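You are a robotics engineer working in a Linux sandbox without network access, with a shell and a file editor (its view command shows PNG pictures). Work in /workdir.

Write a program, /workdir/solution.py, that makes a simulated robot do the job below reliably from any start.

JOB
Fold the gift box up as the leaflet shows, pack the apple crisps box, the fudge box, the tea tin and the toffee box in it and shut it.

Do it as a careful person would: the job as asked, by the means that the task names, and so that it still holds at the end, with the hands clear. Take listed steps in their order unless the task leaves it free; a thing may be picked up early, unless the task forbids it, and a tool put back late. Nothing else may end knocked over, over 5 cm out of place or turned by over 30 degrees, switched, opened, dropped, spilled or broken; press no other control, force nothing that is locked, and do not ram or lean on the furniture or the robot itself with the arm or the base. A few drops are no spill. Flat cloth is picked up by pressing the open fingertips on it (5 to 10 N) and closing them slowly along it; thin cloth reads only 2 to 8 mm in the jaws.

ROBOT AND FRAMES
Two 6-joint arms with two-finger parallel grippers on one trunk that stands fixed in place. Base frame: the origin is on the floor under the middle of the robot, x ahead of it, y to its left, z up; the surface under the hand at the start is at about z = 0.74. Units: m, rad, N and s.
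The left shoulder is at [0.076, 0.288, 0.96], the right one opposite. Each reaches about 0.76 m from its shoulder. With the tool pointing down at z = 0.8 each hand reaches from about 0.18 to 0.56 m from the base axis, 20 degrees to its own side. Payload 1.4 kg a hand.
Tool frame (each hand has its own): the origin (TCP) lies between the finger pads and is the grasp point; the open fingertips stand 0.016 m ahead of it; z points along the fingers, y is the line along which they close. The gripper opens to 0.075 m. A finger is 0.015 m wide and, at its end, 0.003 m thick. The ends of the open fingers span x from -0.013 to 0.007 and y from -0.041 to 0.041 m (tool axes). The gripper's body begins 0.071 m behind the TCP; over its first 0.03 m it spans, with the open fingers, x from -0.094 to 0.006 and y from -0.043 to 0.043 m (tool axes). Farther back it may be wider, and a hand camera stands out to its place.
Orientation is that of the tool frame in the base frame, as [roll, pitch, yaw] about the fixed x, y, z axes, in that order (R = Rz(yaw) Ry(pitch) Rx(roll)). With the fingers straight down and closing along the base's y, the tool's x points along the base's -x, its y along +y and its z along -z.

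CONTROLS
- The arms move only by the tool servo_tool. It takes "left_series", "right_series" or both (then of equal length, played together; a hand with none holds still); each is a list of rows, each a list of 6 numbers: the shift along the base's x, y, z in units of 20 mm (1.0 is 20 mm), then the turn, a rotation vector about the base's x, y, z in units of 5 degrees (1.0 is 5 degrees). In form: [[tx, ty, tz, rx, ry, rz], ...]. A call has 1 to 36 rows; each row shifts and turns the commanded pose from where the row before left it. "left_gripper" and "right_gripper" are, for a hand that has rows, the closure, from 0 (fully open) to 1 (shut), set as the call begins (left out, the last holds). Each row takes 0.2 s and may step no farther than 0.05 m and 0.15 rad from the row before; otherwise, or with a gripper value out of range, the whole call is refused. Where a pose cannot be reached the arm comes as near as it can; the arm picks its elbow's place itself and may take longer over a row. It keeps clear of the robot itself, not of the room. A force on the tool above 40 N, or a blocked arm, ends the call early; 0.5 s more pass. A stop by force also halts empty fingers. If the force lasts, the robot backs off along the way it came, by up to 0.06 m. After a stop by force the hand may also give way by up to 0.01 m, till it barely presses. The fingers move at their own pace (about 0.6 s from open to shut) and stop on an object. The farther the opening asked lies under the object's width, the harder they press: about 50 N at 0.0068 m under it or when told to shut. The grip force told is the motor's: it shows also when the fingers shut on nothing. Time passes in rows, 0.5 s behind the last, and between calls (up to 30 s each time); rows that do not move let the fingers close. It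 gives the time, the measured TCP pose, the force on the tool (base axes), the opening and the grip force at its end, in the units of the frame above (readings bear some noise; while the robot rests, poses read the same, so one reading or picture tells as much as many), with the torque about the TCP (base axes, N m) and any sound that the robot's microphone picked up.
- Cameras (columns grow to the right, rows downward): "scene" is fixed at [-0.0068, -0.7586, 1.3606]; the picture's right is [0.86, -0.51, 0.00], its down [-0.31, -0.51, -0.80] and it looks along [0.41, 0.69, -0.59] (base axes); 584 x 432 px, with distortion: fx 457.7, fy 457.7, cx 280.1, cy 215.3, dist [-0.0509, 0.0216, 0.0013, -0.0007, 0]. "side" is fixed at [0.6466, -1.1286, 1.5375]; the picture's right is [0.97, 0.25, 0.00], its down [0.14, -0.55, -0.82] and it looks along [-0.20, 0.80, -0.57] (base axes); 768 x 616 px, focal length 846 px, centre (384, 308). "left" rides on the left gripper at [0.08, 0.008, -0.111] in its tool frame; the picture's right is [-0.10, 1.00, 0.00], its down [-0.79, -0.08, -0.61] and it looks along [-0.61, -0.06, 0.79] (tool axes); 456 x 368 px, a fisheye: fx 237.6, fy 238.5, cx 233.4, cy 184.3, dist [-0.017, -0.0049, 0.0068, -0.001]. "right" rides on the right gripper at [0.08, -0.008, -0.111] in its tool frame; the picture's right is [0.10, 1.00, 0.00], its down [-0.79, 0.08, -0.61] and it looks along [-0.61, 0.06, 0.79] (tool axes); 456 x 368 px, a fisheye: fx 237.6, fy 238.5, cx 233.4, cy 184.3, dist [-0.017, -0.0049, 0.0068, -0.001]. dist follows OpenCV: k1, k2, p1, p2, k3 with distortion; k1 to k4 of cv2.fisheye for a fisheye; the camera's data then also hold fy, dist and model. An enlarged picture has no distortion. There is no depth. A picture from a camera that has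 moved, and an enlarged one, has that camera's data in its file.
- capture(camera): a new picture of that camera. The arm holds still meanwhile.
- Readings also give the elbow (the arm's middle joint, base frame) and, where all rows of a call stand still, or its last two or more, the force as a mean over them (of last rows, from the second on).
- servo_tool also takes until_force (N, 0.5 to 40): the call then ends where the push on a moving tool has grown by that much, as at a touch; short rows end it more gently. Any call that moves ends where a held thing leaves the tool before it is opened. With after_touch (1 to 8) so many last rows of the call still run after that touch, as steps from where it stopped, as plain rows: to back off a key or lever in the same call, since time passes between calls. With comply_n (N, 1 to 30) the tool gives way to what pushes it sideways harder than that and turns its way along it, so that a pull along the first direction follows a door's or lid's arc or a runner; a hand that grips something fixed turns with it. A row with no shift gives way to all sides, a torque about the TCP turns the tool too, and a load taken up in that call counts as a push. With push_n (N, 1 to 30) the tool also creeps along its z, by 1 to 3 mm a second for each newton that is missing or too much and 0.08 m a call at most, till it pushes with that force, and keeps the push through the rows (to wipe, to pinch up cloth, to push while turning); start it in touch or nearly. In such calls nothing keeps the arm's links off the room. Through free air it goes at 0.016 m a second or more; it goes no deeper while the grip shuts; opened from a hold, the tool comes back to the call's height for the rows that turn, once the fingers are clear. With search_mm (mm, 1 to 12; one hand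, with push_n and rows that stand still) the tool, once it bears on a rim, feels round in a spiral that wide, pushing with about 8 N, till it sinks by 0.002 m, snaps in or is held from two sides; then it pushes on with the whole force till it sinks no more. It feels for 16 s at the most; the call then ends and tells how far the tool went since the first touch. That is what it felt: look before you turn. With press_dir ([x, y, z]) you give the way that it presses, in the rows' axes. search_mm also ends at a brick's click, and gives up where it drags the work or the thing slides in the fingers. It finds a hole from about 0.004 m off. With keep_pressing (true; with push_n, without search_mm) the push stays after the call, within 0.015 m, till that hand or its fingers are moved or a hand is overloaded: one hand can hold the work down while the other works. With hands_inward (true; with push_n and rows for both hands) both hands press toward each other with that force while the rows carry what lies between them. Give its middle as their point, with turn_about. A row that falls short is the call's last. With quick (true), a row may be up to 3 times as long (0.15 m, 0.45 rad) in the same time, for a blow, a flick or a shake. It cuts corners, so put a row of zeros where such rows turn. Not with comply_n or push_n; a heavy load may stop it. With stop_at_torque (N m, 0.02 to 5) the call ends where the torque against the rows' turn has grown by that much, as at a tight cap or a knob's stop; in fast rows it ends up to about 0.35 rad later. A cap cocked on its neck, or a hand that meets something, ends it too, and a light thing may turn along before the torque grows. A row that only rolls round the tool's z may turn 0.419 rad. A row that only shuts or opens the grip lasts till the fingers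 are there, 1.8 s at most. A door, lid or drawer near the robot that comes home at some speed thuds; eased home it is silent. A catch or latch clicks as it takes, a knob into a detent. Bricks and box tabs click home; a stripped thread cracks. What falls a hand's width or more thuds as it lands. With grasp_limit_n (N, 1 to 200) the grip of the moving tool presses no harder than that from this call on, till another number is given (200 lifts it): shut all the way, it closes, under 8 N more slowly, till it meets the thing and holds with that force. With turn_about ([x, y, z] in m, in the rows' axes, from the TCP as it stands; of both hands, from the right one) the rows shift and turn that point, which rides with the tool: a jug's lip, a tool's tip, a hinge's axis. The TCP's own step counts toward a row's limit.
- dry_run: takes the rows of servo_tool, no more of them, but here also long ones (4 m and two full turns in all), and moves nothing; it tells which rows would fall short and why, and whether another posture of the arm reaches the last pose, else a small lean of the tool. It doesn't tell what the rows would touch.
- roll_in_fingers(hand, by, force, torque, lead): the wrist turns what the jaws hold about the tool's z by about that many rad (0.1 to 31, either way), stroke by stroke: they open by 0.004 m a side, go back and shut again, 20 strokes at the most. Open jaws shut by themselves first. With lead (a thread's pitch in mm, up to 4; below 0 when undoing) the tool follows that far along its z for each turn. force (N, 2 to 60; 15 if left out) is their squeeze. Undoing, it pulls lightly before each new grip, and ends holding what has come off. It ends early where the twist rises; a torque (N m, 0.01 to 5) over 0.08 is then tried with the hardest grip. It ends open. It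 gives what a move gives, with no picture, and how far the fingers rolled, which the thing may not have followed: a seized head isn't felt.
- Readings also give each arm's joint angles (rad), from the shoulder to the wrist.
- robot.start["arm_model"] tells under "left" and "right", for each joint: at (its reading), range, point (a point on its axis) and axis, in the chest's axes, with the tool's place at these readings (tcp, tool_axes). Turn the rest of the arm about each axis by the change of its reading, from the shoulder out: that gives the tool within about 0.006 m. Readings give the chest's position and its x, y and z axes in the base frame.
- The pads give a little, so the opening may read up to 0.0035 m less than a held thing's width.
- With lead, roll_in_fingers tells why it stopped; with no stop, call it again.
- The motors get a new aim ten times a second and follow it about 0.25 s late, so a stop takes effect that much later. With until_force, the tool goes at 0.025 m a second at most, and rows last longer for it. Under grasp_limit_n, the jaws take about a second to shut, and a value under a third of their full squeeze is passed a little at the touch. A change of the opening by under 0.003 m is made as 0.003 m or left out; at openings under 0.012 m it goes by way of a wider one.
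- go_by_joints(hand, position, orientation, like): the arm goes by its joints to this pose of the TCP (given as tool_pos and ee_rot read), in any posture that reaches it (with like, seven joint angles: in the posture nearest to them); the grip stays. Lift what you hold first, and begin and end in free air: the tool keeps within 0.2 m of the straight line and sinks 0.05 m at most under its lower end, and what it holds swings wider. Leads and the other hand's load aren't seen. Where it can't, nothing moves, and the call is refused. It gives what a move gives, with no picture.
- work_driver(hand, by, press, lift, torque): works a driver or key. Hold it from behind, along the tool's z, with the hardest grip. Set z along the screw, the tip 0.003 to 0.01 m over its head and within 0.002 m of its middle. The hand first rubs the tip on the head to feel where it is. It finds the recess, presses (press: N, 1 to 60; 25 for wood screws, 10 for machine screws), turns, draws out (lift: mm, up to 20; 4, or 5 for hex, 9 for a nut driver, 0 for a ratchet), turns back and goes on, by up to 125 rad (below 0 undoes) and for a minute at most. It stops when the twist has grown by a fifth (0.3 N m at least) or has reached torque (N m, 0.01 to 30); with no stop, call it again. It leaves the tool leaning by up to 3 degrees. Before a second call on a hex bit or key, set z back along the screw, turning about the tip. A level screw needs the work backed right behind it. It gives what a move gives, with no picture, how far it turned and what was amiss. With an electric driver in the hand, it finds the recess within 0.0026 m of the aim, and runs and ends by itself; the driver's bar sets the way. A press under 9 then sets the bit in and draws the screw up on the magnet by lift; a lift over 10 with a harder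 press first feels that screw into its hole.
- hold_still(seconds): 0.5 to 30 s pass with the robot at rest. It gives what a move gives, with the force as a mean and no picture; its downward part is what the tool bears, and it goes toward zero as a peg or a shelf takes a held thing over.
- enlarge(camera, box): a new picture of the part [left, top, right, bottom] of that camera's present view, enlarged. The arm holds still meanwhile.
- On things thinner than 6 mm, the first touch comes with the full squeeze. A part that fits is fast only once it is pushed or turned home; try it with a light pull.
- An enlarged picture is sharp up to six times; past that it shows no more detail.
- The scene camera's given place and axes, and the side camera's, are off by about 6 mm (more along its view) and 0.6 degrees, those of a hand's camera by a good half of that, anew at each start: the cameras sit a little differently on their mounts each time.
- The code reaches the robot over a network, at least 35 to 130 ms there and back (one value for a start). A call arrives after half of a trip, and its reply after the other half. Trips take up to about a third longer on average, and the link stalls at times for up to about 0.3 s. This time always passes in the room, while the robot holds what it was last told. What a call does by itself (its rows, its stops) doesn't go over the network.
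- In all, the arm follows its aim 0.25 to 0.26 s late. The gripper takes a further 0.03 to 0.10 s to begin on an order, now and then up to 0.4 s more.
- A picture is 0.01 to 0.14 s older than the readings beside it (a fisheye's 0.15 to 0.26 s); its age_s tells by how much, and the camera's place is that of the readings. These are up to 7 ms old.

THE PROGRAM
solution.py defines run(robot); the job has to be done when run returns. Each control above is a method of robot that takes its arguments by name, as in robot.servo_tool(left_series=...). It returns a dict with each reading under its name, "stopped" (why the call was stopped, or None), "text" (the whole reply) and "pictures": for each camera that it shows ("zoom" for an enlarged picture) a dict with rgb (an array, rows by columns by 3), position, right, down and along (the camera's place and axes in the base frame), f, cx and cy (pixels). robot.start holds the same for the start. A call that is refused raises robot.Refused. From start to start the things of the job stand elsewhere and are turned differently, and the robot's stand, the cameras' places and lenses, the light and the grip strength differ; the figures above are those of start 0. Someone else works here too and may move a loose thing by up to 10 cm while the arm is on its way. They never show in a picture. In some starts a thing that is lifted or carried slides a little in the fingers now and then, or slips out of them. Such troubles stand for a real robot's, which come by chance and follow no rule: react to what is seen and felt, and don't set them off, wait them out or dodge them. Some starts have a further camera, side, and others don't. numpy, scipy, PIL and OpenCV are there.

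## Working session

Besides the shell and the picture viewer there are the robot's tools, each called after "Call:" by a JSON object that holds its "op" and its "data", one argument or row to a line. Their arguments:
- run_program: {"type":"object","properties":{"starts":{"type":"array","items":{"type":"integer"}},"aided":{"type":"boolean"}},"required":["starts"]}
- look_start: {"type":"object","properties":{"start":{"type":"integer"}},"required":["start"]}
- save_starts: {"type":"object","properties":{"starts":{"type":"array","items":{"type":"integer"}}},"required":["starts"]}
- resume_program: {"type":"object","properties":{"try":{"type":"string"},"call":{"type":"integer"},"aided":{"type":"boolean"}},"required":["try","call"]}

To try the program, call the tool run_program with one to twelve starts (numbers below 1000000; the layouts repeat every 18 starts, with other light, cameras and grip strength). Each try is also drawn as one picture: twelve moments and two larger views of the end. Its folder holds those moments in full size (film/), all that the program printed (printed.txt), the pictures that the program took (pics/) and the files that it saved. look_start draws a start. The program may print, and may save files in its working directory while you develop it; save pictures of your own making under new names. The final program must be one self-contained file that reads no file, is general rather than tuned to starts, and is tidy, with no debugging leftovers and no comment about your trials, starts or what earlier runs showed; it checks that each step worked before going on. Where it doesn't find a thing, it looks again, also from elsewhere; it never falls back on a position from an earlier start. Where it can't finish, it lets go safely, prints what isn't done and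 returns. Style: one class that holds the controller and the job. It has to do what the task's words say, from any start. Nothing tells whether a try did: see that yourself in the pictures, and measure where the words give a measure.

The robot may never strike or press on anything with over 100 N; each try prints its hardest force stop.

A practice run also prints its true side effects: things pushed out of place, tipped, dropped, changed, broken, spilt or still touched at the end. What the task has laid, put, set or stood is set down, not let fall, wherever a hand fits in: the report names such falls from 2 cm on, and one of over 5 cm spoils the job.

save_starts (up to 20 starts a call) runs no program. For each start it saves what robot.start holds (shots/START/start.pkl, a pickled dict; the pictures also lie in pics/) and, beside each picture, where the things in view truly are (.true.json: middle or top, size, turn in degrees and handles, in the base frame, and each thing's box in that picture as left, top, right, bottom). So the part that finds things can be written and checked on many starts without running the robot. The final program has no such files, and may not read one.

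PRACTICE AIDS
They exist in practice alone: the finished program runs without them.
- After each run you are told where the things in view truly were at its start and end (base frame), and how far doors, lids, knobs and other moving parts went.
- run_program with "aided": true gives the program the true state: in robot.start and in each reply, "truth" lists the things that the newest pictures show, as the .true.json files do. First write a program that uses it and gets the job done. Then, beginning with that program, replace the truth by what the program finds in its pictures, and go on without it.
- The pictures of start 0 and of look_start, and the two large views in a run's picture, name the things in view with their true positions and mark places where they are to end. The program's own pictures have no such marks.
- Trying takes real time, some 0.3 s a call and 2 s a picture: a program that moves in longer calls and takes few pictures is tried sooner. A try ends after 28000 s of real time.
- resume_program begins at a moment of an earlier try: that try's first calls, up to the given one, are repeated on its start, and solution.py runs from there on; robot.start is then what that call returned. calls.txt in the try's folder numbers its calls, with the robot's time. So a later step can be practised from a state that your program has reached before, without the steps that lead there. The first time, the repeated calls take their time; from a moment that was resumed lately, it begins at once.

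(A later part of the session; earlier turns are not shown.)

```bash
cd /workdir; cat src/p6_sides.py src/p7_pack.py src/p8_run.py
```

```text
    # ---------------------------------------------------------------- the side walls

    def abreast(self, hand, point, lean, finger=0, force=(0, 0), moment=0, u=-22, back=-20):
        """A loaded pose at the hand's own side of the box. Point and force are given as (outward, up)."""
        side = SIDE[hand]
        return self.press(hand, [u, point[0] * side, point[1]], tilt(0, back, lean * side),
                          [0, force[0] * side, force[1]], (6, finger * side, 0), X * moment * side)

    def follow(self, holder):
        """Let the box's place go with the hand that holds it."""
        tip = self.pose(holder)[0]
        if self.anchor is not None:
            self.box = self.box + np.r_[(tip - self.anchor)[:2], 0]
        self.anchor = tip

    def lift_side(self, hand):
        """While the other hand tips the box, get a finger under the side panel, lift it and pinch it."""
        side, holder = SIDE[hand], OTHER[hand]
        held = self.pose(holder)

        def tipped(angle):
            return self.loaded(holder, self.hinged(held, [0, -105 * side, 0], X * side, angle), -Z * 10,
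                               X * side * np.interp(angle, [0, 4, 7], [-0.8, 0, 0.14]))

        def under(angle, force):
            point = SIDE_CREASE + 130.5 * arc(angle) + 2 * arc(angle - 90) - 20 * arc(36)
            return self.abreast(hand, point, 54, 28, force * arc(angle + 90))

        self.approach(hand, self.abreast(hand, [215, 130], 20), FULL_GAP, height=110)
        self.locate(hand)
        self.anchor = held[0]
        ready = self.abreast(hand, [258, 12], 54, 28)
        self.travel(hand, shifted(ready, Z * 40), gap=56)
        self.play({holder: [tipped(angle) for angle in (2, 4, 6, 7, 7)], hand: [shifted(ready, Z * 20), ready]})
        self.move(hand, [self.abreast(hand, [217, 12], 54, 28)], step=12)
        #D self.peek('under')
        self.play({holder: [tipped(angle) for angle in range(6, -1, -1)],
                   hand: [under(angle, (angle - 12) / 7) for angle in np.linspace(13, 20, 7)]})
        self.move(hand, [under(angle, 1.4) for angle in (24, 28, 32, 36)])
        self.follow(holder)
        #D self.peek('side up')
        self.move(hand, [self.at_ridge(hand, 36, 36, out, finger) for out, finger in ((30, 11), (-1, 4), (-1, 0))],
                  20, step=12)
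        return 1.3 < self.grip(hand, 0, squeeze=200) < 5

    def at_ridge(self, hand, outer, inner, out, finger=0, force=(0, 0), moment=0):
        """The jaws round the inner wall, their tips near the ridge; both walls' slopes are given."""
        point = SIDE_CREASE + WALL_HEIGHT * arc(outer) + out * arc(inner)
        return self.abreast(hand, point, 90 - inner, finger, force, moment)

    def crease_side(self, hand):
        """Kink a side panel at its ridge and raise its outer wall, so that both will give way there later."""
        for _ in range(3):
            if self.lift_side(hand):
                break
            self.move(hand, [self.at_ridge(hand, 36, 36, 100)], 56, step=20)
        else:
            raise RuntimeError('a side panel could not be lifted')
        kink = ((32, 50, 1), (26, 62, 2), (20, 72, 3), (14, 82, 3), (8, 90, 3), (3, 96, 4), (0, 103, 6),
                (0, 113, 8), (0, 113, 8))
        self.move(hand, [self.at_ridge(hand, outer, inner, 1.5, 0, (0, -force), 0.3) for outer, inner, force in kink],
                  step=12)
        #D self.peek('kinked')
        self.move(hand, [self.at_ridge(hand, 3, 101, 2, 0, (0, -2))]
                  + [self.at_ridge(hand, outer, 92, 2, 0, 2.5 * min(1, outer / 25) * arc(outer + 90))
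                     for outer in (*range(10, 91, 10), 92, 92)])
        #D self.peek('raised')
        self.move(hand, [self.at_ridge(hand, outer, inner, 2) for outer, inner in ((80, 95), (65, 100), (50, 100))])
        self.follow(OTHER[hand])
        self.move(hand, [self.at_ridge(hand, 50, 100, out) for out in (2, 85)], 37, step=20)
        self.folds.update({('outer', SIDE[hand]): 42, ('ridge', SIDE[hand]): 47})
        #D self.peek('side free')

    def prepare_sides(self):
        """With the back wall held upright, each hand in turn creases its side panel."""
        holder = self.raise_wall('left', WORKPLACE, press=10)
        for hand in OTHER[holder], holder:
            if hand == holder:
                self.hand_over(OTHER[hand])
                self.swing(OTHER[hand], 93, press=10)
            self.crease_side(hand)

    def clamp_ears(self, hand):
        """Pinch both ears of one side together, while the other hand brings the two walls upright."""
        side, helper = SIDE[hand], OTHER[hand]
        tool = tilt(0, -30)
        point = np.array([2, EAR_CREASE * side, 23])
        self.approach(hand, backed(self.at(point, tool), 120), FULL_GAP, height=135)
        self.locate(hand)
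        self.move(hand, [backed(self.at(point, tool), 55)] * 2, 26, step=25)
        self.settle(hand, self.at(point, tool))
        self.grip(hand, 0, rows=5, squeeze=14)
        self.move(hand, [self.loaded(hand, self.aim(hand), -Z * 5)] * 2)
        #D self.peek('clamped')
        del self.ears[helper]
        self.move(helper, [self.at(self.tip(helper), tilt(0, -36))] * 2, step=20)
        self.grip(helper, 22, rows=1)
        ear = self.at([-26, -EAR_CREASE * side, 37], tilt(0, -34))
        self.move(helper, [ear] * 2, step=12)
        self.grip(helper, 0, squeeze=200)
        self.move(helper, [self.loaded(helper, self.hinged(ear, FRONT_CREASE, Y, angle), -Z * force, Y * moment)
                           for angle, force, moment in [(4, 5, 0.1), (8, 10, 0.25)] + [(10, 15, 0.4)] * 3])
        self.grip(hand, 0, rows=2, squeeze=200)
        self.move(hand, [self.press(hand, self.tip(hand), tool, -Z * 10, moment=X * side * -0.5)] * 2)
        ear = self.hinged(ear, FRONT_CREASE, Y, 9)
        self.move(helper, [ear] * 2, step=20)
        self.move(helper, [ear, ear, shifted(ear, Z * 100)], 22, step=25)
        self.folds.update(front=90, back=90)
        #D self.peek('walls upright')

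    def view_side(self, hand, **doubts):
        self.approach(hand, self.abreast(hand, [200, 170], 20), FULL_GAP, height=135)
        self.locate(hand, **doubts)
        self.anchor = self.pose(OTHER[hand])[0]

    def roll_side(self, hand):
        """Raise the outer wall with one finger while the other rolls the inner wall down into the box.

        Returns whether the fingers got down on both sides of the wall."""
        def raising(outer, radius, lean, gap, force=0, away=(0, 0)):
            point = SIDE_CREASE + radius * arc(outer) + 2 * arc(outer - 90) + away
            return self.abreast(hand, point, lean, gap / 2, force * arc(outer + 90), u=4, back=-25)

        def rolling(inner, radius, lean, force, u=4, back=-25):
            point = [96.2, 64.8] + radius * arc(90 + inner) + 2.5 * arc(inner)
            gap = (104.5 - point[0]) / cos(lean)
            self.move(hand, [self.abreast(hand, point, lean, -gap / 2, (0, -force), u=u, back=back)] * 2, gap)

        low = np.clip(self.folds['outer', SIDE[hand]] - 3, 15, 35)
        self.travel(hand, raising(low, 53, 50, 58, 0, (75, 60)), gap=58)
        self.move(hand, [raising(low, 53, 50, 58, 0, (70, 0))] * 2, step=25)
        self.move(hand, [raising(low, 53, 50, 58, 0.5), raising(45, 53, 50, 58, 1)], step=12)
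        #D self.peek('funnel')
        for outer, radius, lean, gap in ((60, 52, 42, 50), (75, 51, 35, 45), (90, 48, 32, 42)):
            self.move(hand, [raising(outer, radius, lean, gap, outer / 30)] * 2, gap, step=12)
        self.follow(OTHER[hand])
        #D self.peek('outer up')
        for step in ((110, 28, 30, 4), (130, 35, 22, 3.5), (150, 41, 10, 3)):
            rolling(*step)
        self.follow(OTHER[hand])
        if self.tip(hand)[2] > 48:
            return False
        rolling(152, 43, 3, 0, 22, -47)
        self.follow(OTHER[hand])
        #D self.peek('rolled')
        return True

    def latch_side(self, hand):
        """Hold the rolled wall lightly shut and press its ridge down with the palm. Returns whether the tabs clicked."""
        point, tool = np.array([22, 99.7 * SIDE[hand], 26]), tilt(0, -47)
        palm, astride = point + tool @ PALM_EDGE, self.at(point, tool)
        self.move(hand, [self.at(point - Y * SIDE[hand] * inward, tool) for inward in (10, 8, 6, 4, 2, 0, 0, 0)],
                  0, squeeze=6)
        heard = self.heard
        for attempt in range(4):
            #D self.peek('squeezed'); self.tell('at', hand); print(self.reply[hand + '_grip_force'])
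            if 'click' not in heard and (attempt or self.gap(hand) > 10.5):
                for gap, squeeze, rows in ((0, 25, 4), (14, 25, 2), (0, 6 - attempt / 2, 7)):
                    self.move(hand, [astride] * rows, gap, squeeze=squeeze)
                    heard += self.heard
            for force, height in ((5, 69), (9, 68), (13, 67), (16, 66)):
                if 'click' not in heard:
                    pose = self.press(hand, [*palm[:2], height], tilt(0, -47 - 0.6 * max(0, force - 10)),
                                      [1, 0, -force], PALM_EDGE)
                    self.move(hand, [pose] * 3)
                    heard += self.heard
            self.move(hand, [astride] * 3)
            if 'click' in heard:
                break
        self.grip(hand, 30, rows=2, squeeze=200)
        #D self.peek('latched %s' % heard.count('click'))
        return 'click' in heard

    def close_side(self, hand):
        side = SIDE[hand]
        states = [{('outer', side): outer, ('ridge', side): ridge, ('inner', side): inner}
                  for outer, ridge, inner in ((90, 82, 98), (52, 43, 58), (50, 55, 3))]
        for _ in range(4):
            if self.roll_side(hand) and self.latch_side(hand):
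                return self.folds.update(states[0])
            self.move(hand, [shifted(self.aim(hand), [-20, 0, 110])], 44, step=20)
            self.follow(OTHER[hand])
            self.view_side(hand, maybe=states)
        raise RuntimeError('the tabs of a side wall did not click')

    def let_go(self, hand):
        pose = self.at(self.tip(hand), tilt(0, -30))
        self.move(hand, [pose] * 2)
        self.move(hand, [pose, pose, shifted(pose, [-10, 0, 110])], 30, step=25)

    def roll_sides(self):
        """Close one side while the ears of the other are clamped, then hold that wall and close the second."""
        for _ in range(3):
            first = next(iter(self.ears))
            second = OTHER[first]
            self.clamp_ears(second)
            self.view_side(first, loose=[('outer', SIDE[first])], maybe=[{'back': 44}])
            if self.folds['back'] > 80:
                break
            self.let_go(second)
            self.folds['front'] = 83
            self.raise_wall(first, WORKPLACE, press=10)
        else:
            raise RuntimeError('the front and back walls could not be held upright')
        self.close_side(first)
        tool, point = tilt(0, -30), np.array([-2, 99.7 * SIDE[first], 22])
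        self.move(first, [self.at(point + Z * 8, tool)] + [self.at(point, tool)] * 2)
        self.require(6 < self.grip(first, 0, rows=4, squeeze=200) < 13, 'a side wall did not stay rolled')
        self.move(first, [self.press(first, self.tip(first), tool, -Z * 8)] * 2)
        self.let_go(second)
        self.view_side(second, loose=[('outer', SIDE[second])])
        self.close_side(second)
        for hand in second, first:
            self.let_go(hand)
        #D self.peek('tray')

    # ---------------------------------------------------------------- packing

    def over_box(self, hand):
        """A pose from which the hand's camera looks into the box."""
        return self.at([-35, 60 * SIDE[hand], 135], tilt(-90 * SIDE[hand], -10))

    def beside_box(self, hand):
        return shifted(self.over_box(hand), self.axes() @ Y * 250 * SIDE[hand])

    def share_seen(self, view, name, centre):
        """How much of the picture round a point of the box has an item's colour."""
        points = centre + np.mgrid[-24:25:3, -36:37:3, 0:1].reshape(3, -1).T
        pixels = self.project(view, self.eye(view), points @ self.axes().T + self.world([0, 0, 0]))
        return self.sample(np.float32(self.coloured(view, name)), pixels).mean()

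    def stow(self, hand, name, u, v, lean):
        """Take an item and set it down in the box, its length along v. Returns whether it got there."""
        side, (_, width, height) = SIDE[hand], ITEMS[name][0]
        offset, tool = self.pick(hand, name)
        heading = turn(Y, lean) @ turn(Z, -90 * side * np.sign(-tool[0, 0]))

        def pose(lift, ahead=0, across=v):
            base = np.array([u - ahead, across, CARD + width / 2 * abs(sin(lean)) + lift])
            return self.at(base + heading @ offset, heading @ tool)

        self.travel(hand, pose(45, u + 30, 300 * side))
        if self.holds(hand, name):
            self.travel(hand, pose(75, u + 30, 200 * side), pose(75, max(0, u - 20)))
        if not self.holds(hand, name):
            return False
        self.settle(hand, pose(66, max(0, u - 27)))
        self.move(hand, [pose(35, max(0, u - 32)), pose(10), pose(-1), pose(-1)], step=12)
        #D self.peek('set down'); self.tell('down', hand)
        self.require((self.pose(hand)[0] - pose(0)[0])[2] < 14, 'the %s did not go into the box' % name)
        self.grip(hand, width + 7)
        self.move(hand, [backed(self.aim(hand), 95)], step=20)
        return True

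    def pack_items(self):
        """Two rows of two. The row by the lid comes first, with the hand leant away from the lid."""
        taken = []
        for hand in SIDE:
            self.approach(hand, self.beside_box(hand), FULL_GAP, height=100)
        self.travel('left', self.over_box('left'))
        self.locate('left')
        self.travel('left', self.beside_box('left'))
        for index, name in enumerate(ITEMS):
            u, lean = (35, -18) if index < 2 else (-21, -5)
            for _ in range(4):
                hand = self.hand_for(name)
                near = SIDE[hand] if index % 2 == 0 else -np.sign(taken[-1])
                v = near * (45 if near == SIDE[hand] else 33)
                stowed = self.stow(hand, name, u, v, lean)
                self.travel(hand, self.over_box(hand), gap=FULL_GAP)
                self.locate(hand)
                seen = self.share_seen(self.look(hand), name, np.array([u, v, ITEMS[name][0][2]]))
                #D print('  seen', name, seen); self.peek('packed')
                self.travel(hand, self.beside_box(hand))
                if stowed or seen > 0.1:
                    break
                self.scout(name)
            else:
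                raise RuntimeError('the %s could not be packed' % name)
            taken.append(v)

    # ---------------------------------------------------------------- the lid

    def wing_pose(self, hand, wing, lid=0, away=(0, 0, 0)):
        """The jaws round the hand's own wing, with the wing and the lid folded so far."""
        crease = LID_CREASE + Y * 92.5 * SIDE[hand]
        pose = self.at(crease + [-44, 0, 83] + np.multiply(away, [1, SIDE[hand], 1]), tilt(0, -26))
        return self.hinged(self.hinged(pose, crease, Z * SIDE[hand], wing - 90), LID_CREASE, -Y, lid)

    def fold_wings(self):
        """Both hands fold the wings in and bring the lid down by them till they dip into the box."""
        for hand in SIDE:
            for _ in range(3):
                self.travel(hand, self.beside_box(hand), gap=FULL_GAP)
                self.travel(hand, backed(self.wing_pose(hand, 0), 90))
                self.locate(hand, loose=['lid'])
                pose = self.wing_pose(hand, 0, self.folds['lid'] + self.folds['back'] - 90)
                self.move(hand, [backed(pose, 50)] * 2, 40, step=25)
                self.settle(hand, pose)
                if 1.3 < self.grip(hand, 0, rows=4, squeeze=200) < 5:
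                    break
                self.move(hand, [pose, pose, backed(pose, 90)], 40)
            else:
                raise RuntimeError('a wing was missed')
        origin, ways = self.box, {hand: [] for hand in SIDE}
        for share in np.linspace(0, 1, 17):
            self.box = origin + (np.array([435, 0, 0]) - origin) * share
            for hand, way in ways.items():
                way.append(self.wing_pose(hand, 94 * share))
        for hand, way in ways.items():
            way += way[-1:] + [self.loaded(hand, self.wing_pose(hand, 94, lid), -Z * 2, -Y * 0.15)
                               for lid in (*range(4, 51, 4), 51, 51)]
        self.require(self.play(ways) and min(map(self.gap, SIDE)) > 1.3, 'the wings could not be folded')
        self.folds.update({'lid': 50, ('wing', 1): 90, ('wing', -1): 90})
        #D self.peek('wings')

    def leave_wing(self, hand):
        self.move(hand, [self.wing_pose(hand, 92, 51)] * 3, 10)
        self.move(hand, [self.wing_pose(hand, 92, 51, away) for away in
                         ((0, 0, 14), (-2, 0, 27), (-2, 0, 27), (-2, 30, 28), (0, 70, 28))])

    def on_lid(self, lid, flap):
        """Two points of the box's frame at one distance from the flap's crease: on the flap and on the lid."""
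        def along(angle):
            return Z * cos(angle) - X * sin(angle)

        crease = LID_CREASE + [0, -55, 2.5] + LID_LENGTH * along(lid)
        return (crease + 36 * along(lid + flap) + 1.5 * along(lid + flap - 90),
                crease - 36 * along(lid) + 1.5 * along(lid - 90))

    def tuck_flap(self):
        """The right hand folds the flap between its fingertips, while the left keeps the lid from sinking."""
        def tool(lean):
            return turn(Y, -lean) @ tilt(90, 0, -22)

        def one(lid, flap, force):
            return self.press('right', self.on_lid(lid, flap)[0], tool(2), -Z * force, fingertip(tool(2), -X, 64))

        def both(lid, flap, force):
            return self.press('right', sum(self.on_lid(lid, flap)) / 2, tool(lid + flap / 2 - 90), -Z * force)

        def rear(lid, lean, gap, force):
            return self.press('right', self.on_lid(lid, 0)[1], tool(lean), -Z * force, fingertip(tool(lean), X, gap))

        def prop(out, force=0):
            return self.abreast('left', [86, 63] + out * arc(36), 54, 0, (0, -force), u=-49, back=-18)

        self.leave_wing('right')
        self.move('right', [shifted(self.aim('right'), [0, -20, 60])], step=30)
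        above = shifted(one(54, 0, 0), Z * 40)
        self.travel('right', shifted(above, -Y * 125), gap=FULL_GAP)
        self.locate('right', loose=['lid'])
        above = shifted(one(54, 0, 0), Z * 40)
        self.travel('right', above, gap=64)
        self.move('right', [one(49, 0, 1.5)] * 2, step=12)
        self.leave_wing('left')
        self.move('left', [prop(70)] * 2, 0, step=25)
        self.move('left', [prop(20), prop(0), prop(0), prop(0, 10), prop(0, 10)], step=12)
        #D self.peek('propped')
        self.move('right', [one(54, flap, 5) for flap in (0, 15, 30, 45, 60, 60)], step=12)
        for flap in (72, 86, 100, 112, 121):
            self.move('right', [both(54, flap, 7)] * 3, np.linalg.norm(np.subtract(*self.on_lid(54, flap))), step=12)
        #D self.peek('flap')
        self.move('right', [both(54, flap, 3)] * 2)
        self.move('left', [prop(0), prop(70)], step=20)
        self.move('right', [both(lid, flap, 4) for lid in (60, 60, 66, 66, 72, 72)], step=8)
        #D self.peek('carried')
        self.move('right', [rear(73, 25, 40, 4)])
        self.move('right', [rear(75, 10, 60, 4)] * 2, 60)
        self.move('right', [rear(lid, 10, 60, 4) for lid in (80, 85, 90)] + [rear(90, 10, 60, 10)] * 3)
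        self.move('right', [rear(90, 10, 60, 0), shifted(rear(90, 10, 60, 0), Z * 80)], step=20)
        self.folds.update(lid=88, flap=88)
        #D self.peek('shut')

    def shut_lid(self):
        self.fold_wings()
        self.tuck_flap()
        self.rest('left', height=110)
        for _ in range(3):
            self.approach('right', self.at([0, -190, 110], tilt(90, -5, -25)), FULL_GAP, height=110)
            self.locate('right', loose=['lid'])
            if self.folds['lid'] > 85:
                return self.rest('right', height=110)
            self.hold('right', [-35, -10, LID_CREASE[2] + 1.5], tilt(0, -15), (0, 0, -14), look=False)
            self.unhold('right')
        raise RuntimeError('the lid did not stay shut')

    # ---------------------------------------------------------------- the job

    def withdraw(self):
        """Set down an item that is still held, open both hands and lift them clear."""
        for hand in SIDE:
            try:
                if 30 < self.gap(hand) < 60 and self.reply[hand + '_grip_force'] > 4:
                    tip, tool = self.pose(hand)
                    self.move(hand, [(tip * [1, 1, 0] + Z * 12, tool)], step=10)
                self.move(hand, [self.pose(hand)] * 3, min(self.gap(hand) + 20, FULL_GAP))
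                self.move(hand, [self.raised(self.aim(hand), 150)])
            except self.robot.Refused as refusal:
                print('The %s hand could not be drawn back: %s' % (hand, refusal))

    def run(self):
        steps = [('find the blank and the items', self.survey),
                 ('set the items aside', self.clear_table),
                 ('fold the back ears', self.back_ears),
                 ('fold the back wall', self.back_wall),
                 ('fold the front wall', self.front_wall),
                 ('fold the front ears', self.front_ears),
                 ('crease the side walls', self.prepare_sides),
                 ('roll and latch the side walls', self.roll_sides),
                 ('pack the items', self.pack_items),
                 ('shut the lid', self.shut_lid)]
        for index, (_, step) in enumerate(steps):
            try:
                step()
            except (RuntimeError, self.robot.Refused) as trouble:
                self.withdraw()
                print('Stopped: %s. Not done: %s.' % (trouble, ', '.join(what for what, _ in steps[index:])))
                return
        print('The box is folded, packed and shut.')


def run(robot):
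    GiftBoxJob(robot).run()
```

```bash
cd /workdir; cat src/dev_base.py; ls runs/092_start7 | head -80; sed -n '/shut_lid/,$p' runs/092_start7/printed.txt | head -60
```

```text
# ======================================================================== DEV ONLY
import pickle, base64, traceback
STATE = None  # STATE_HERE


class Counter:
    def __init__(s, robot, n=0):
        s._r, s.n, s.start, s.Refused, s.log = robot, n, robot.start, robot.Refused, []

    truth = []

    def __getattr__(s, name):
        def call(**k):
            s.n += 1
            try:
                r = getattr(s._r, name)(**k)
            except s.Refused as e:
                print('  !! refused', s.n, name, str(e)[:200])
                raise
            if r.get('stopped') or 'out of reach' in r['text']:
                print('  !! call', s.n, name, r.get('stopped'), [l[:260] for l in r['text'].split('\n') if 'out of reach' in l][:1])
            if 'truth' in r: s.truth = r['truth'] or s.truth
            s.log.append((s.n, name, {a: b for a, b in r.items() if a != 'pictures'}))
            return r
        return call


KEEP = 'errors scene_error command adrift box first_place folds items ears gauge cams anchor'.split()


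class Dev(GiftBoxJob):
    verbose = True

    def __init__(s, robot):
        st = pickle.loads(base64.b64decode(STATE[min(STATE, key=lambda c: abs(c - robot.start['clock']))])) if STATE else {}
        super().__init__(Counter(robot, st.pop('n', 0)))
        s.gauge = None
        s.cams = {c: {k: (v.shape if k == 'rgb' else v) for k, v in p.items()} for c, p in robot.start['pictures'].items()}
        s.__dict__.update(st)
        if st: pickle.dump(dict(st, n=s.robot.n), open('state_%d.pkl' % s.robot.n, 'wb'))

    def mark(s, tag):
        print('== %s  call %d  t=%.0f' % (tag, s.robot.n, s.reply['clock']))
        pickle.dump(dict({k: getattr(s, k) for k in KEEP}, n=s.robot.n), open('state_%d.pkl' % s.robot.n, 'wb'))
        pickle.dump(s.robot.log, open('log.pkl', 'wb'))

    def truth(s, r=None):
        return {t['name'].replace('gift box ', ''): t for t in s.robot.truth}

    def true_box(s, T):
        b = T['gift box']
        p = np.array([b['centre'][0] * 1000, b['centre'][1] * 1000, (b['yaw'] + 270) % 360 - 180])
        if s.gauge is None:
            s.gauge = p.copy(), s.box.copy()
        a, e = s.gauge
        return np.r_[e[:2] + turn(Z, e[2] - a[2])[:2, :2] @ (p - a)[:2], p[2] + e[2] - a[2]]

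    def angles(s, T):
        ab = lambda n: ''.join(w[0] for w in n.split()) if n != 'lid' else n
        return ' '.join('%s=%.0f' % (ab(k), t['now']) for k, t in T.items() if 'now' in t and abs(t['now']) > 1.5)

    def peek(s, tag='', at=(0, 0, 30), size=400):
        cam = 'side' if 'side' in s.cams else 'scene'
        c = s.cams[cam]
        d = (s.world(at) + TABLE) / 1000 - c['position']
        z = d @ c['along']
        H, W = c['rgb'][:2]
        x, y, w = c['cx'] + c['f'] * (d @ c['right']) / z, c['cy'] + c['f'] * (d @ c['down']) / z, c['f'] * size / 2000 / z
        r = s.robot.enlarge(camera=cam, box=[int(max(0, x - w)), int(max(0, y - w * H / W)), int(min(W, x + w)), int(min(H, y + w * H / W))])
        T = s.truth(r)
        print('  [%d] %s: %s' % (s.robot.n, tag, s.angles(T)), *(['| err %.0f %.0f %.1f' % tuple(s.true_box(T) - s.box), 'tilt', T['gift box']['tilt']] if 'gift box' in T else []),
              'gaps %.1f %.1f' % (s.gap('left'), s.gap('right')))
        cv2.imwrite('peek_%03d.jpg' % s.robot.n, list(r['pictures'].values())[0]['rgb'][..., ::-1])

    def tell(s, tag, hand, part=(0, 0, 0)):
        print('    %s %s tip' % (tag, hand[0]), np.round(s.tip(hand, part), 1), 'F', np.round(s.axes().T @ s.reply[hand + '_wrist_force'], 1), 'gap %.1f' % s.gap(hand))

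    def survey(s):
        super().survey()
        s.gauge = None
        s.peek('surveyed')

    def adjust(s, views):
        m = super().adjust(views)
        print('  adjust', len(views), np.round(s.box, 1), np.round(m, 1))
        return m

    def report(s, views, f, loose):
        sd = np.sqrt(np.diag(f[4]))
        T = s.truth()
        print('  [%d] fit' % s.robot.n, ''.join(v['camera'][0] for v in views), 'n', f[3], '%.0f %.0f %.1f' % tuple(f[0]), 'moved %.0f %.0f %.1f' % tuple(f[0] - s.box),
              ' '.join('%s=%.0f(%.0f)' % (k if type(k) is str else k[0] + '%+d' % k[1], f[1][k], e) for k, e in zip(loose, sd[3:])),
              *(['| err %.1f %.1f %.1f' % tuple(s.true_box(T) - f[0]), s.angles(T)] if 'gift box' in T else []))
        for v, e in zip(views, f[2]):
            im = np.ascontiguousarray(v['rgb'].copy())
            fr = s.frames(f[0], f[1])
            for pts, col in ((s.project(v, e, s.placed(fr, RIM_HALF, RIM))[::2], (255, 0, 255)), (s.edges(v, e, fr, 3)[3], (0, 255, 0))):
                for q in pts:
                    if abs(q).max() < 2000:
                        cv2.circle(im, (int(q[0] + .5), int(q[1] + .5)), 0, col, -1)
            cv2.imwrite('fit_%03d_%s.png' % (s.robot.n, v['camera']), im[..., ::-1])
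        pickle.dump(([{k: x for k, x in v.items() if k not in ('colour', 'light', 'tint')} for v in views], s.box, s.folds, loose), open('views_%03d.pkl' % s.robot.n, 'wb'))

    def sight(s, name, views):
        m = super().sight(name, views)
        T = s.truth().get(name)
        print('  [%d] sight %s misfit %.3f' % (s.robot.n, name, m), np.round(s.items.get(name, 0)), *(['true', T['centre'], T['yaw'], T['tilt']] if T else []), 'gaps %.1f %.1f' % (s.gap('left'), s.gap('right')))
        return m

    def go(s, *steps):
        try:
            for step in steps:
                name, *args = (step,) if type(step) is str else step
                getattr(s, name)(*args)
                s.mark(step)
        except Exception:
            print(traceback.format_exc()[-500:])
            pickle.dump(s.robot.log, open('log.pkl', 'wb'))
            s.peek('failed')

calls.txt
film
film.png
fit_147_right.png
fit_161_right.png
fit_171_right.png
fit_177_left.png
fit_191_left.png
fit_201_left.png
fit_211_right.png
fit_227_right.png
fit_231_right.png
fit_242_right.png
fit_245_right.png
fit_257_right.png
fit_260_right.png
fit_271_right.png
fit_274_right.png
fit_285_right.png
fit_311_right.png
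fit_323_left.png
fit_333_left.png
fit_343_right.png
fit_356_left.png
fit_375_left.png
fit_386_right.png
fit_405_right.png
fit_425_left.png
fit_440_left.png
fit_496_left.png
fit_525_right.png
fit_569_left.png
fit_595_left.png
fit_624_left.png
fit_654_right.png
fit_684_right.png
fit_692_left.png
fit_700_right.png
fit_712_right.png
fit_739_right.png
fit_745_right.png
fit_751_right.png
log.pkl
peek_081.jpg
peek_151.jpg
peek_154.jpg
peek_158.jpg
peek_181.jpg
peek_184.jpg
peek_188.jpg
peek_208.jpg
peek_220.jpg
peek_237.jpg
peek_252.jpg
peek_266.jpg
peek_280.jpg
peek_297.jpg
peek_302.jpg
peek_305.jpg
peek_316.jpg
peek_328.jpg
peek_340.jpg
peek_353.jpg
peek_360.jpg
peek_363.jpg
peek_367.jpg
peek_369.jpg
peek_372.jpg
peek_390.jpg
peek_393.jpg
peek_397.jpg
peek_399.jpg
peek_402.jpg
peek_412.jpg
peek_422.jpg
peek_429.jpg
peek_433.jpg
peek_444.jpg
peek_448.jpg
peek_453.jpg
  File "solution.py", line 1465, in shut_lid
    raise RuntimeError('the lid did not stay shut')
RuntimeError: the lid did not stay shut

  [755] failed: tf=19 lid=68 fw=90 rlw=88 rwt=82 rfe=90 llw=88 riw=97 lwt=94 row=90 | err 8 -1 -0.0 tilt 0 gaps 0.0 0.0
```

```bash
cd /workdir; cat dev/rd3.py; ls dev
```

```text
"""rd3.py run c0 c1 [hand]: measured poses in the true box frame (nearest truth)"""
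import sys,pickle,glob; sys.path[:0]=['/workdir']
import numpy as np
from build import *
run,c0,c1=sys.argv[1],int(sys.argv[2]),int(sys.argv[3]); hands=sys.argv[4:] or SIDE
st=sorted(glob.glob(f'runs/{run}/state_*.pkl'))
if st: S=pickle.load(open(st[0],'rb'))
else:
    import re,base64; S=pickle.loads(base64.b64decode(eval(re.search(r'STATE = (b.*?)  #',open(f'runs/{run}/solution.py').read()).group(1))))
j=GiftBoxJob.__new__(GiftBoxJob); j.__dict__.update(S); a,e=S['gauge']
log=pickle.load(open(f'runs/{run}/log.pkl','rb')); T={}
for n,name,r in log:
    for t in (r.get('truth') or []) if name in('capture','enlarge') else []:
        if t['name']=='gift box':
            p=np.array([t['centre'][0]*1000,t['centre'][1]*1000,(t['yaw']+270)%360-180]); T[n]=np.r_[e[:2]+turn(Z,e[2]-a[2])[:2,:2]@(p-a)[:2],p[2]+e[2]-a[2]]
for n,name,r in log:
    if c0<=n<=c1 and 'left_tool_pos' in r:
        j.reply=r; j.box=T[min(T,key=lambda k:abs(k-n-0.4))]
        for h in hands:
            z=-j.axes().T@j.pose(h)[1][:,2]
            print(n,h[0],'tip',j.tip(h).round(1),'palm',j.tip(h,PALM_EDGE).round(1),'lean %.0f %.0f'%(np.degrees(np.arctan2(z[0],np.hypot(z[1],z[2]))),np.degrees(np.arctan2(z[1],z[2]))),'F',np.round(j.axes().T@r[h+'_wrist_force']),'gap %.1f %.0fN'%(j.gap(h),r[h+'_grip_force']),'CLICK' if 'click' in r['text'] else '')
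cal0.py
cal1.py
cal2.py
cal_start0.pkl
e1.py
e10.py
e11.py
e12.py
e13.py
e14.py
e15.py
e16.py
e17.py
e18.py
e19.py
e2.py
e20.py
e21.py
e22.py
e23.py
e24.py
e25.py
e26.py
e27.py
e28.py
e29.py
e3.py
e30.py
e31.py
e32.py
e33.py
e34.py
e35.py
e36.py
e37.py
e38.py
e39.py
e4.py
e40.py
e41.py
e42.py
e43.py
e44.py
e45.py
e46.py
e47.py
e48.py
e49.py
e5.py
e50.py
e51.py
e52.py
e53.py
e54.py
e55.py
e56.py
e57.py
e58.py
e59.py
e6.py
e60.py
e61.py
e62.py
e63.py
e64.py
e65.py
e66.py
e67.py
e68.py
e69.py
e7.py
e70.py
e8.py
e9.py
gap.py
geo.py
job.py
kin.py
last.sh
lay.py
lib.py
mk.sh
mock.py
mont.py
o1.py
o2.py
q1.py
q2.py
rd.py
rd2.py
rd3.py
sim.py
t1.py
t2.py
t3.py
t4.py
t5.py
t6.py
t7.py
```

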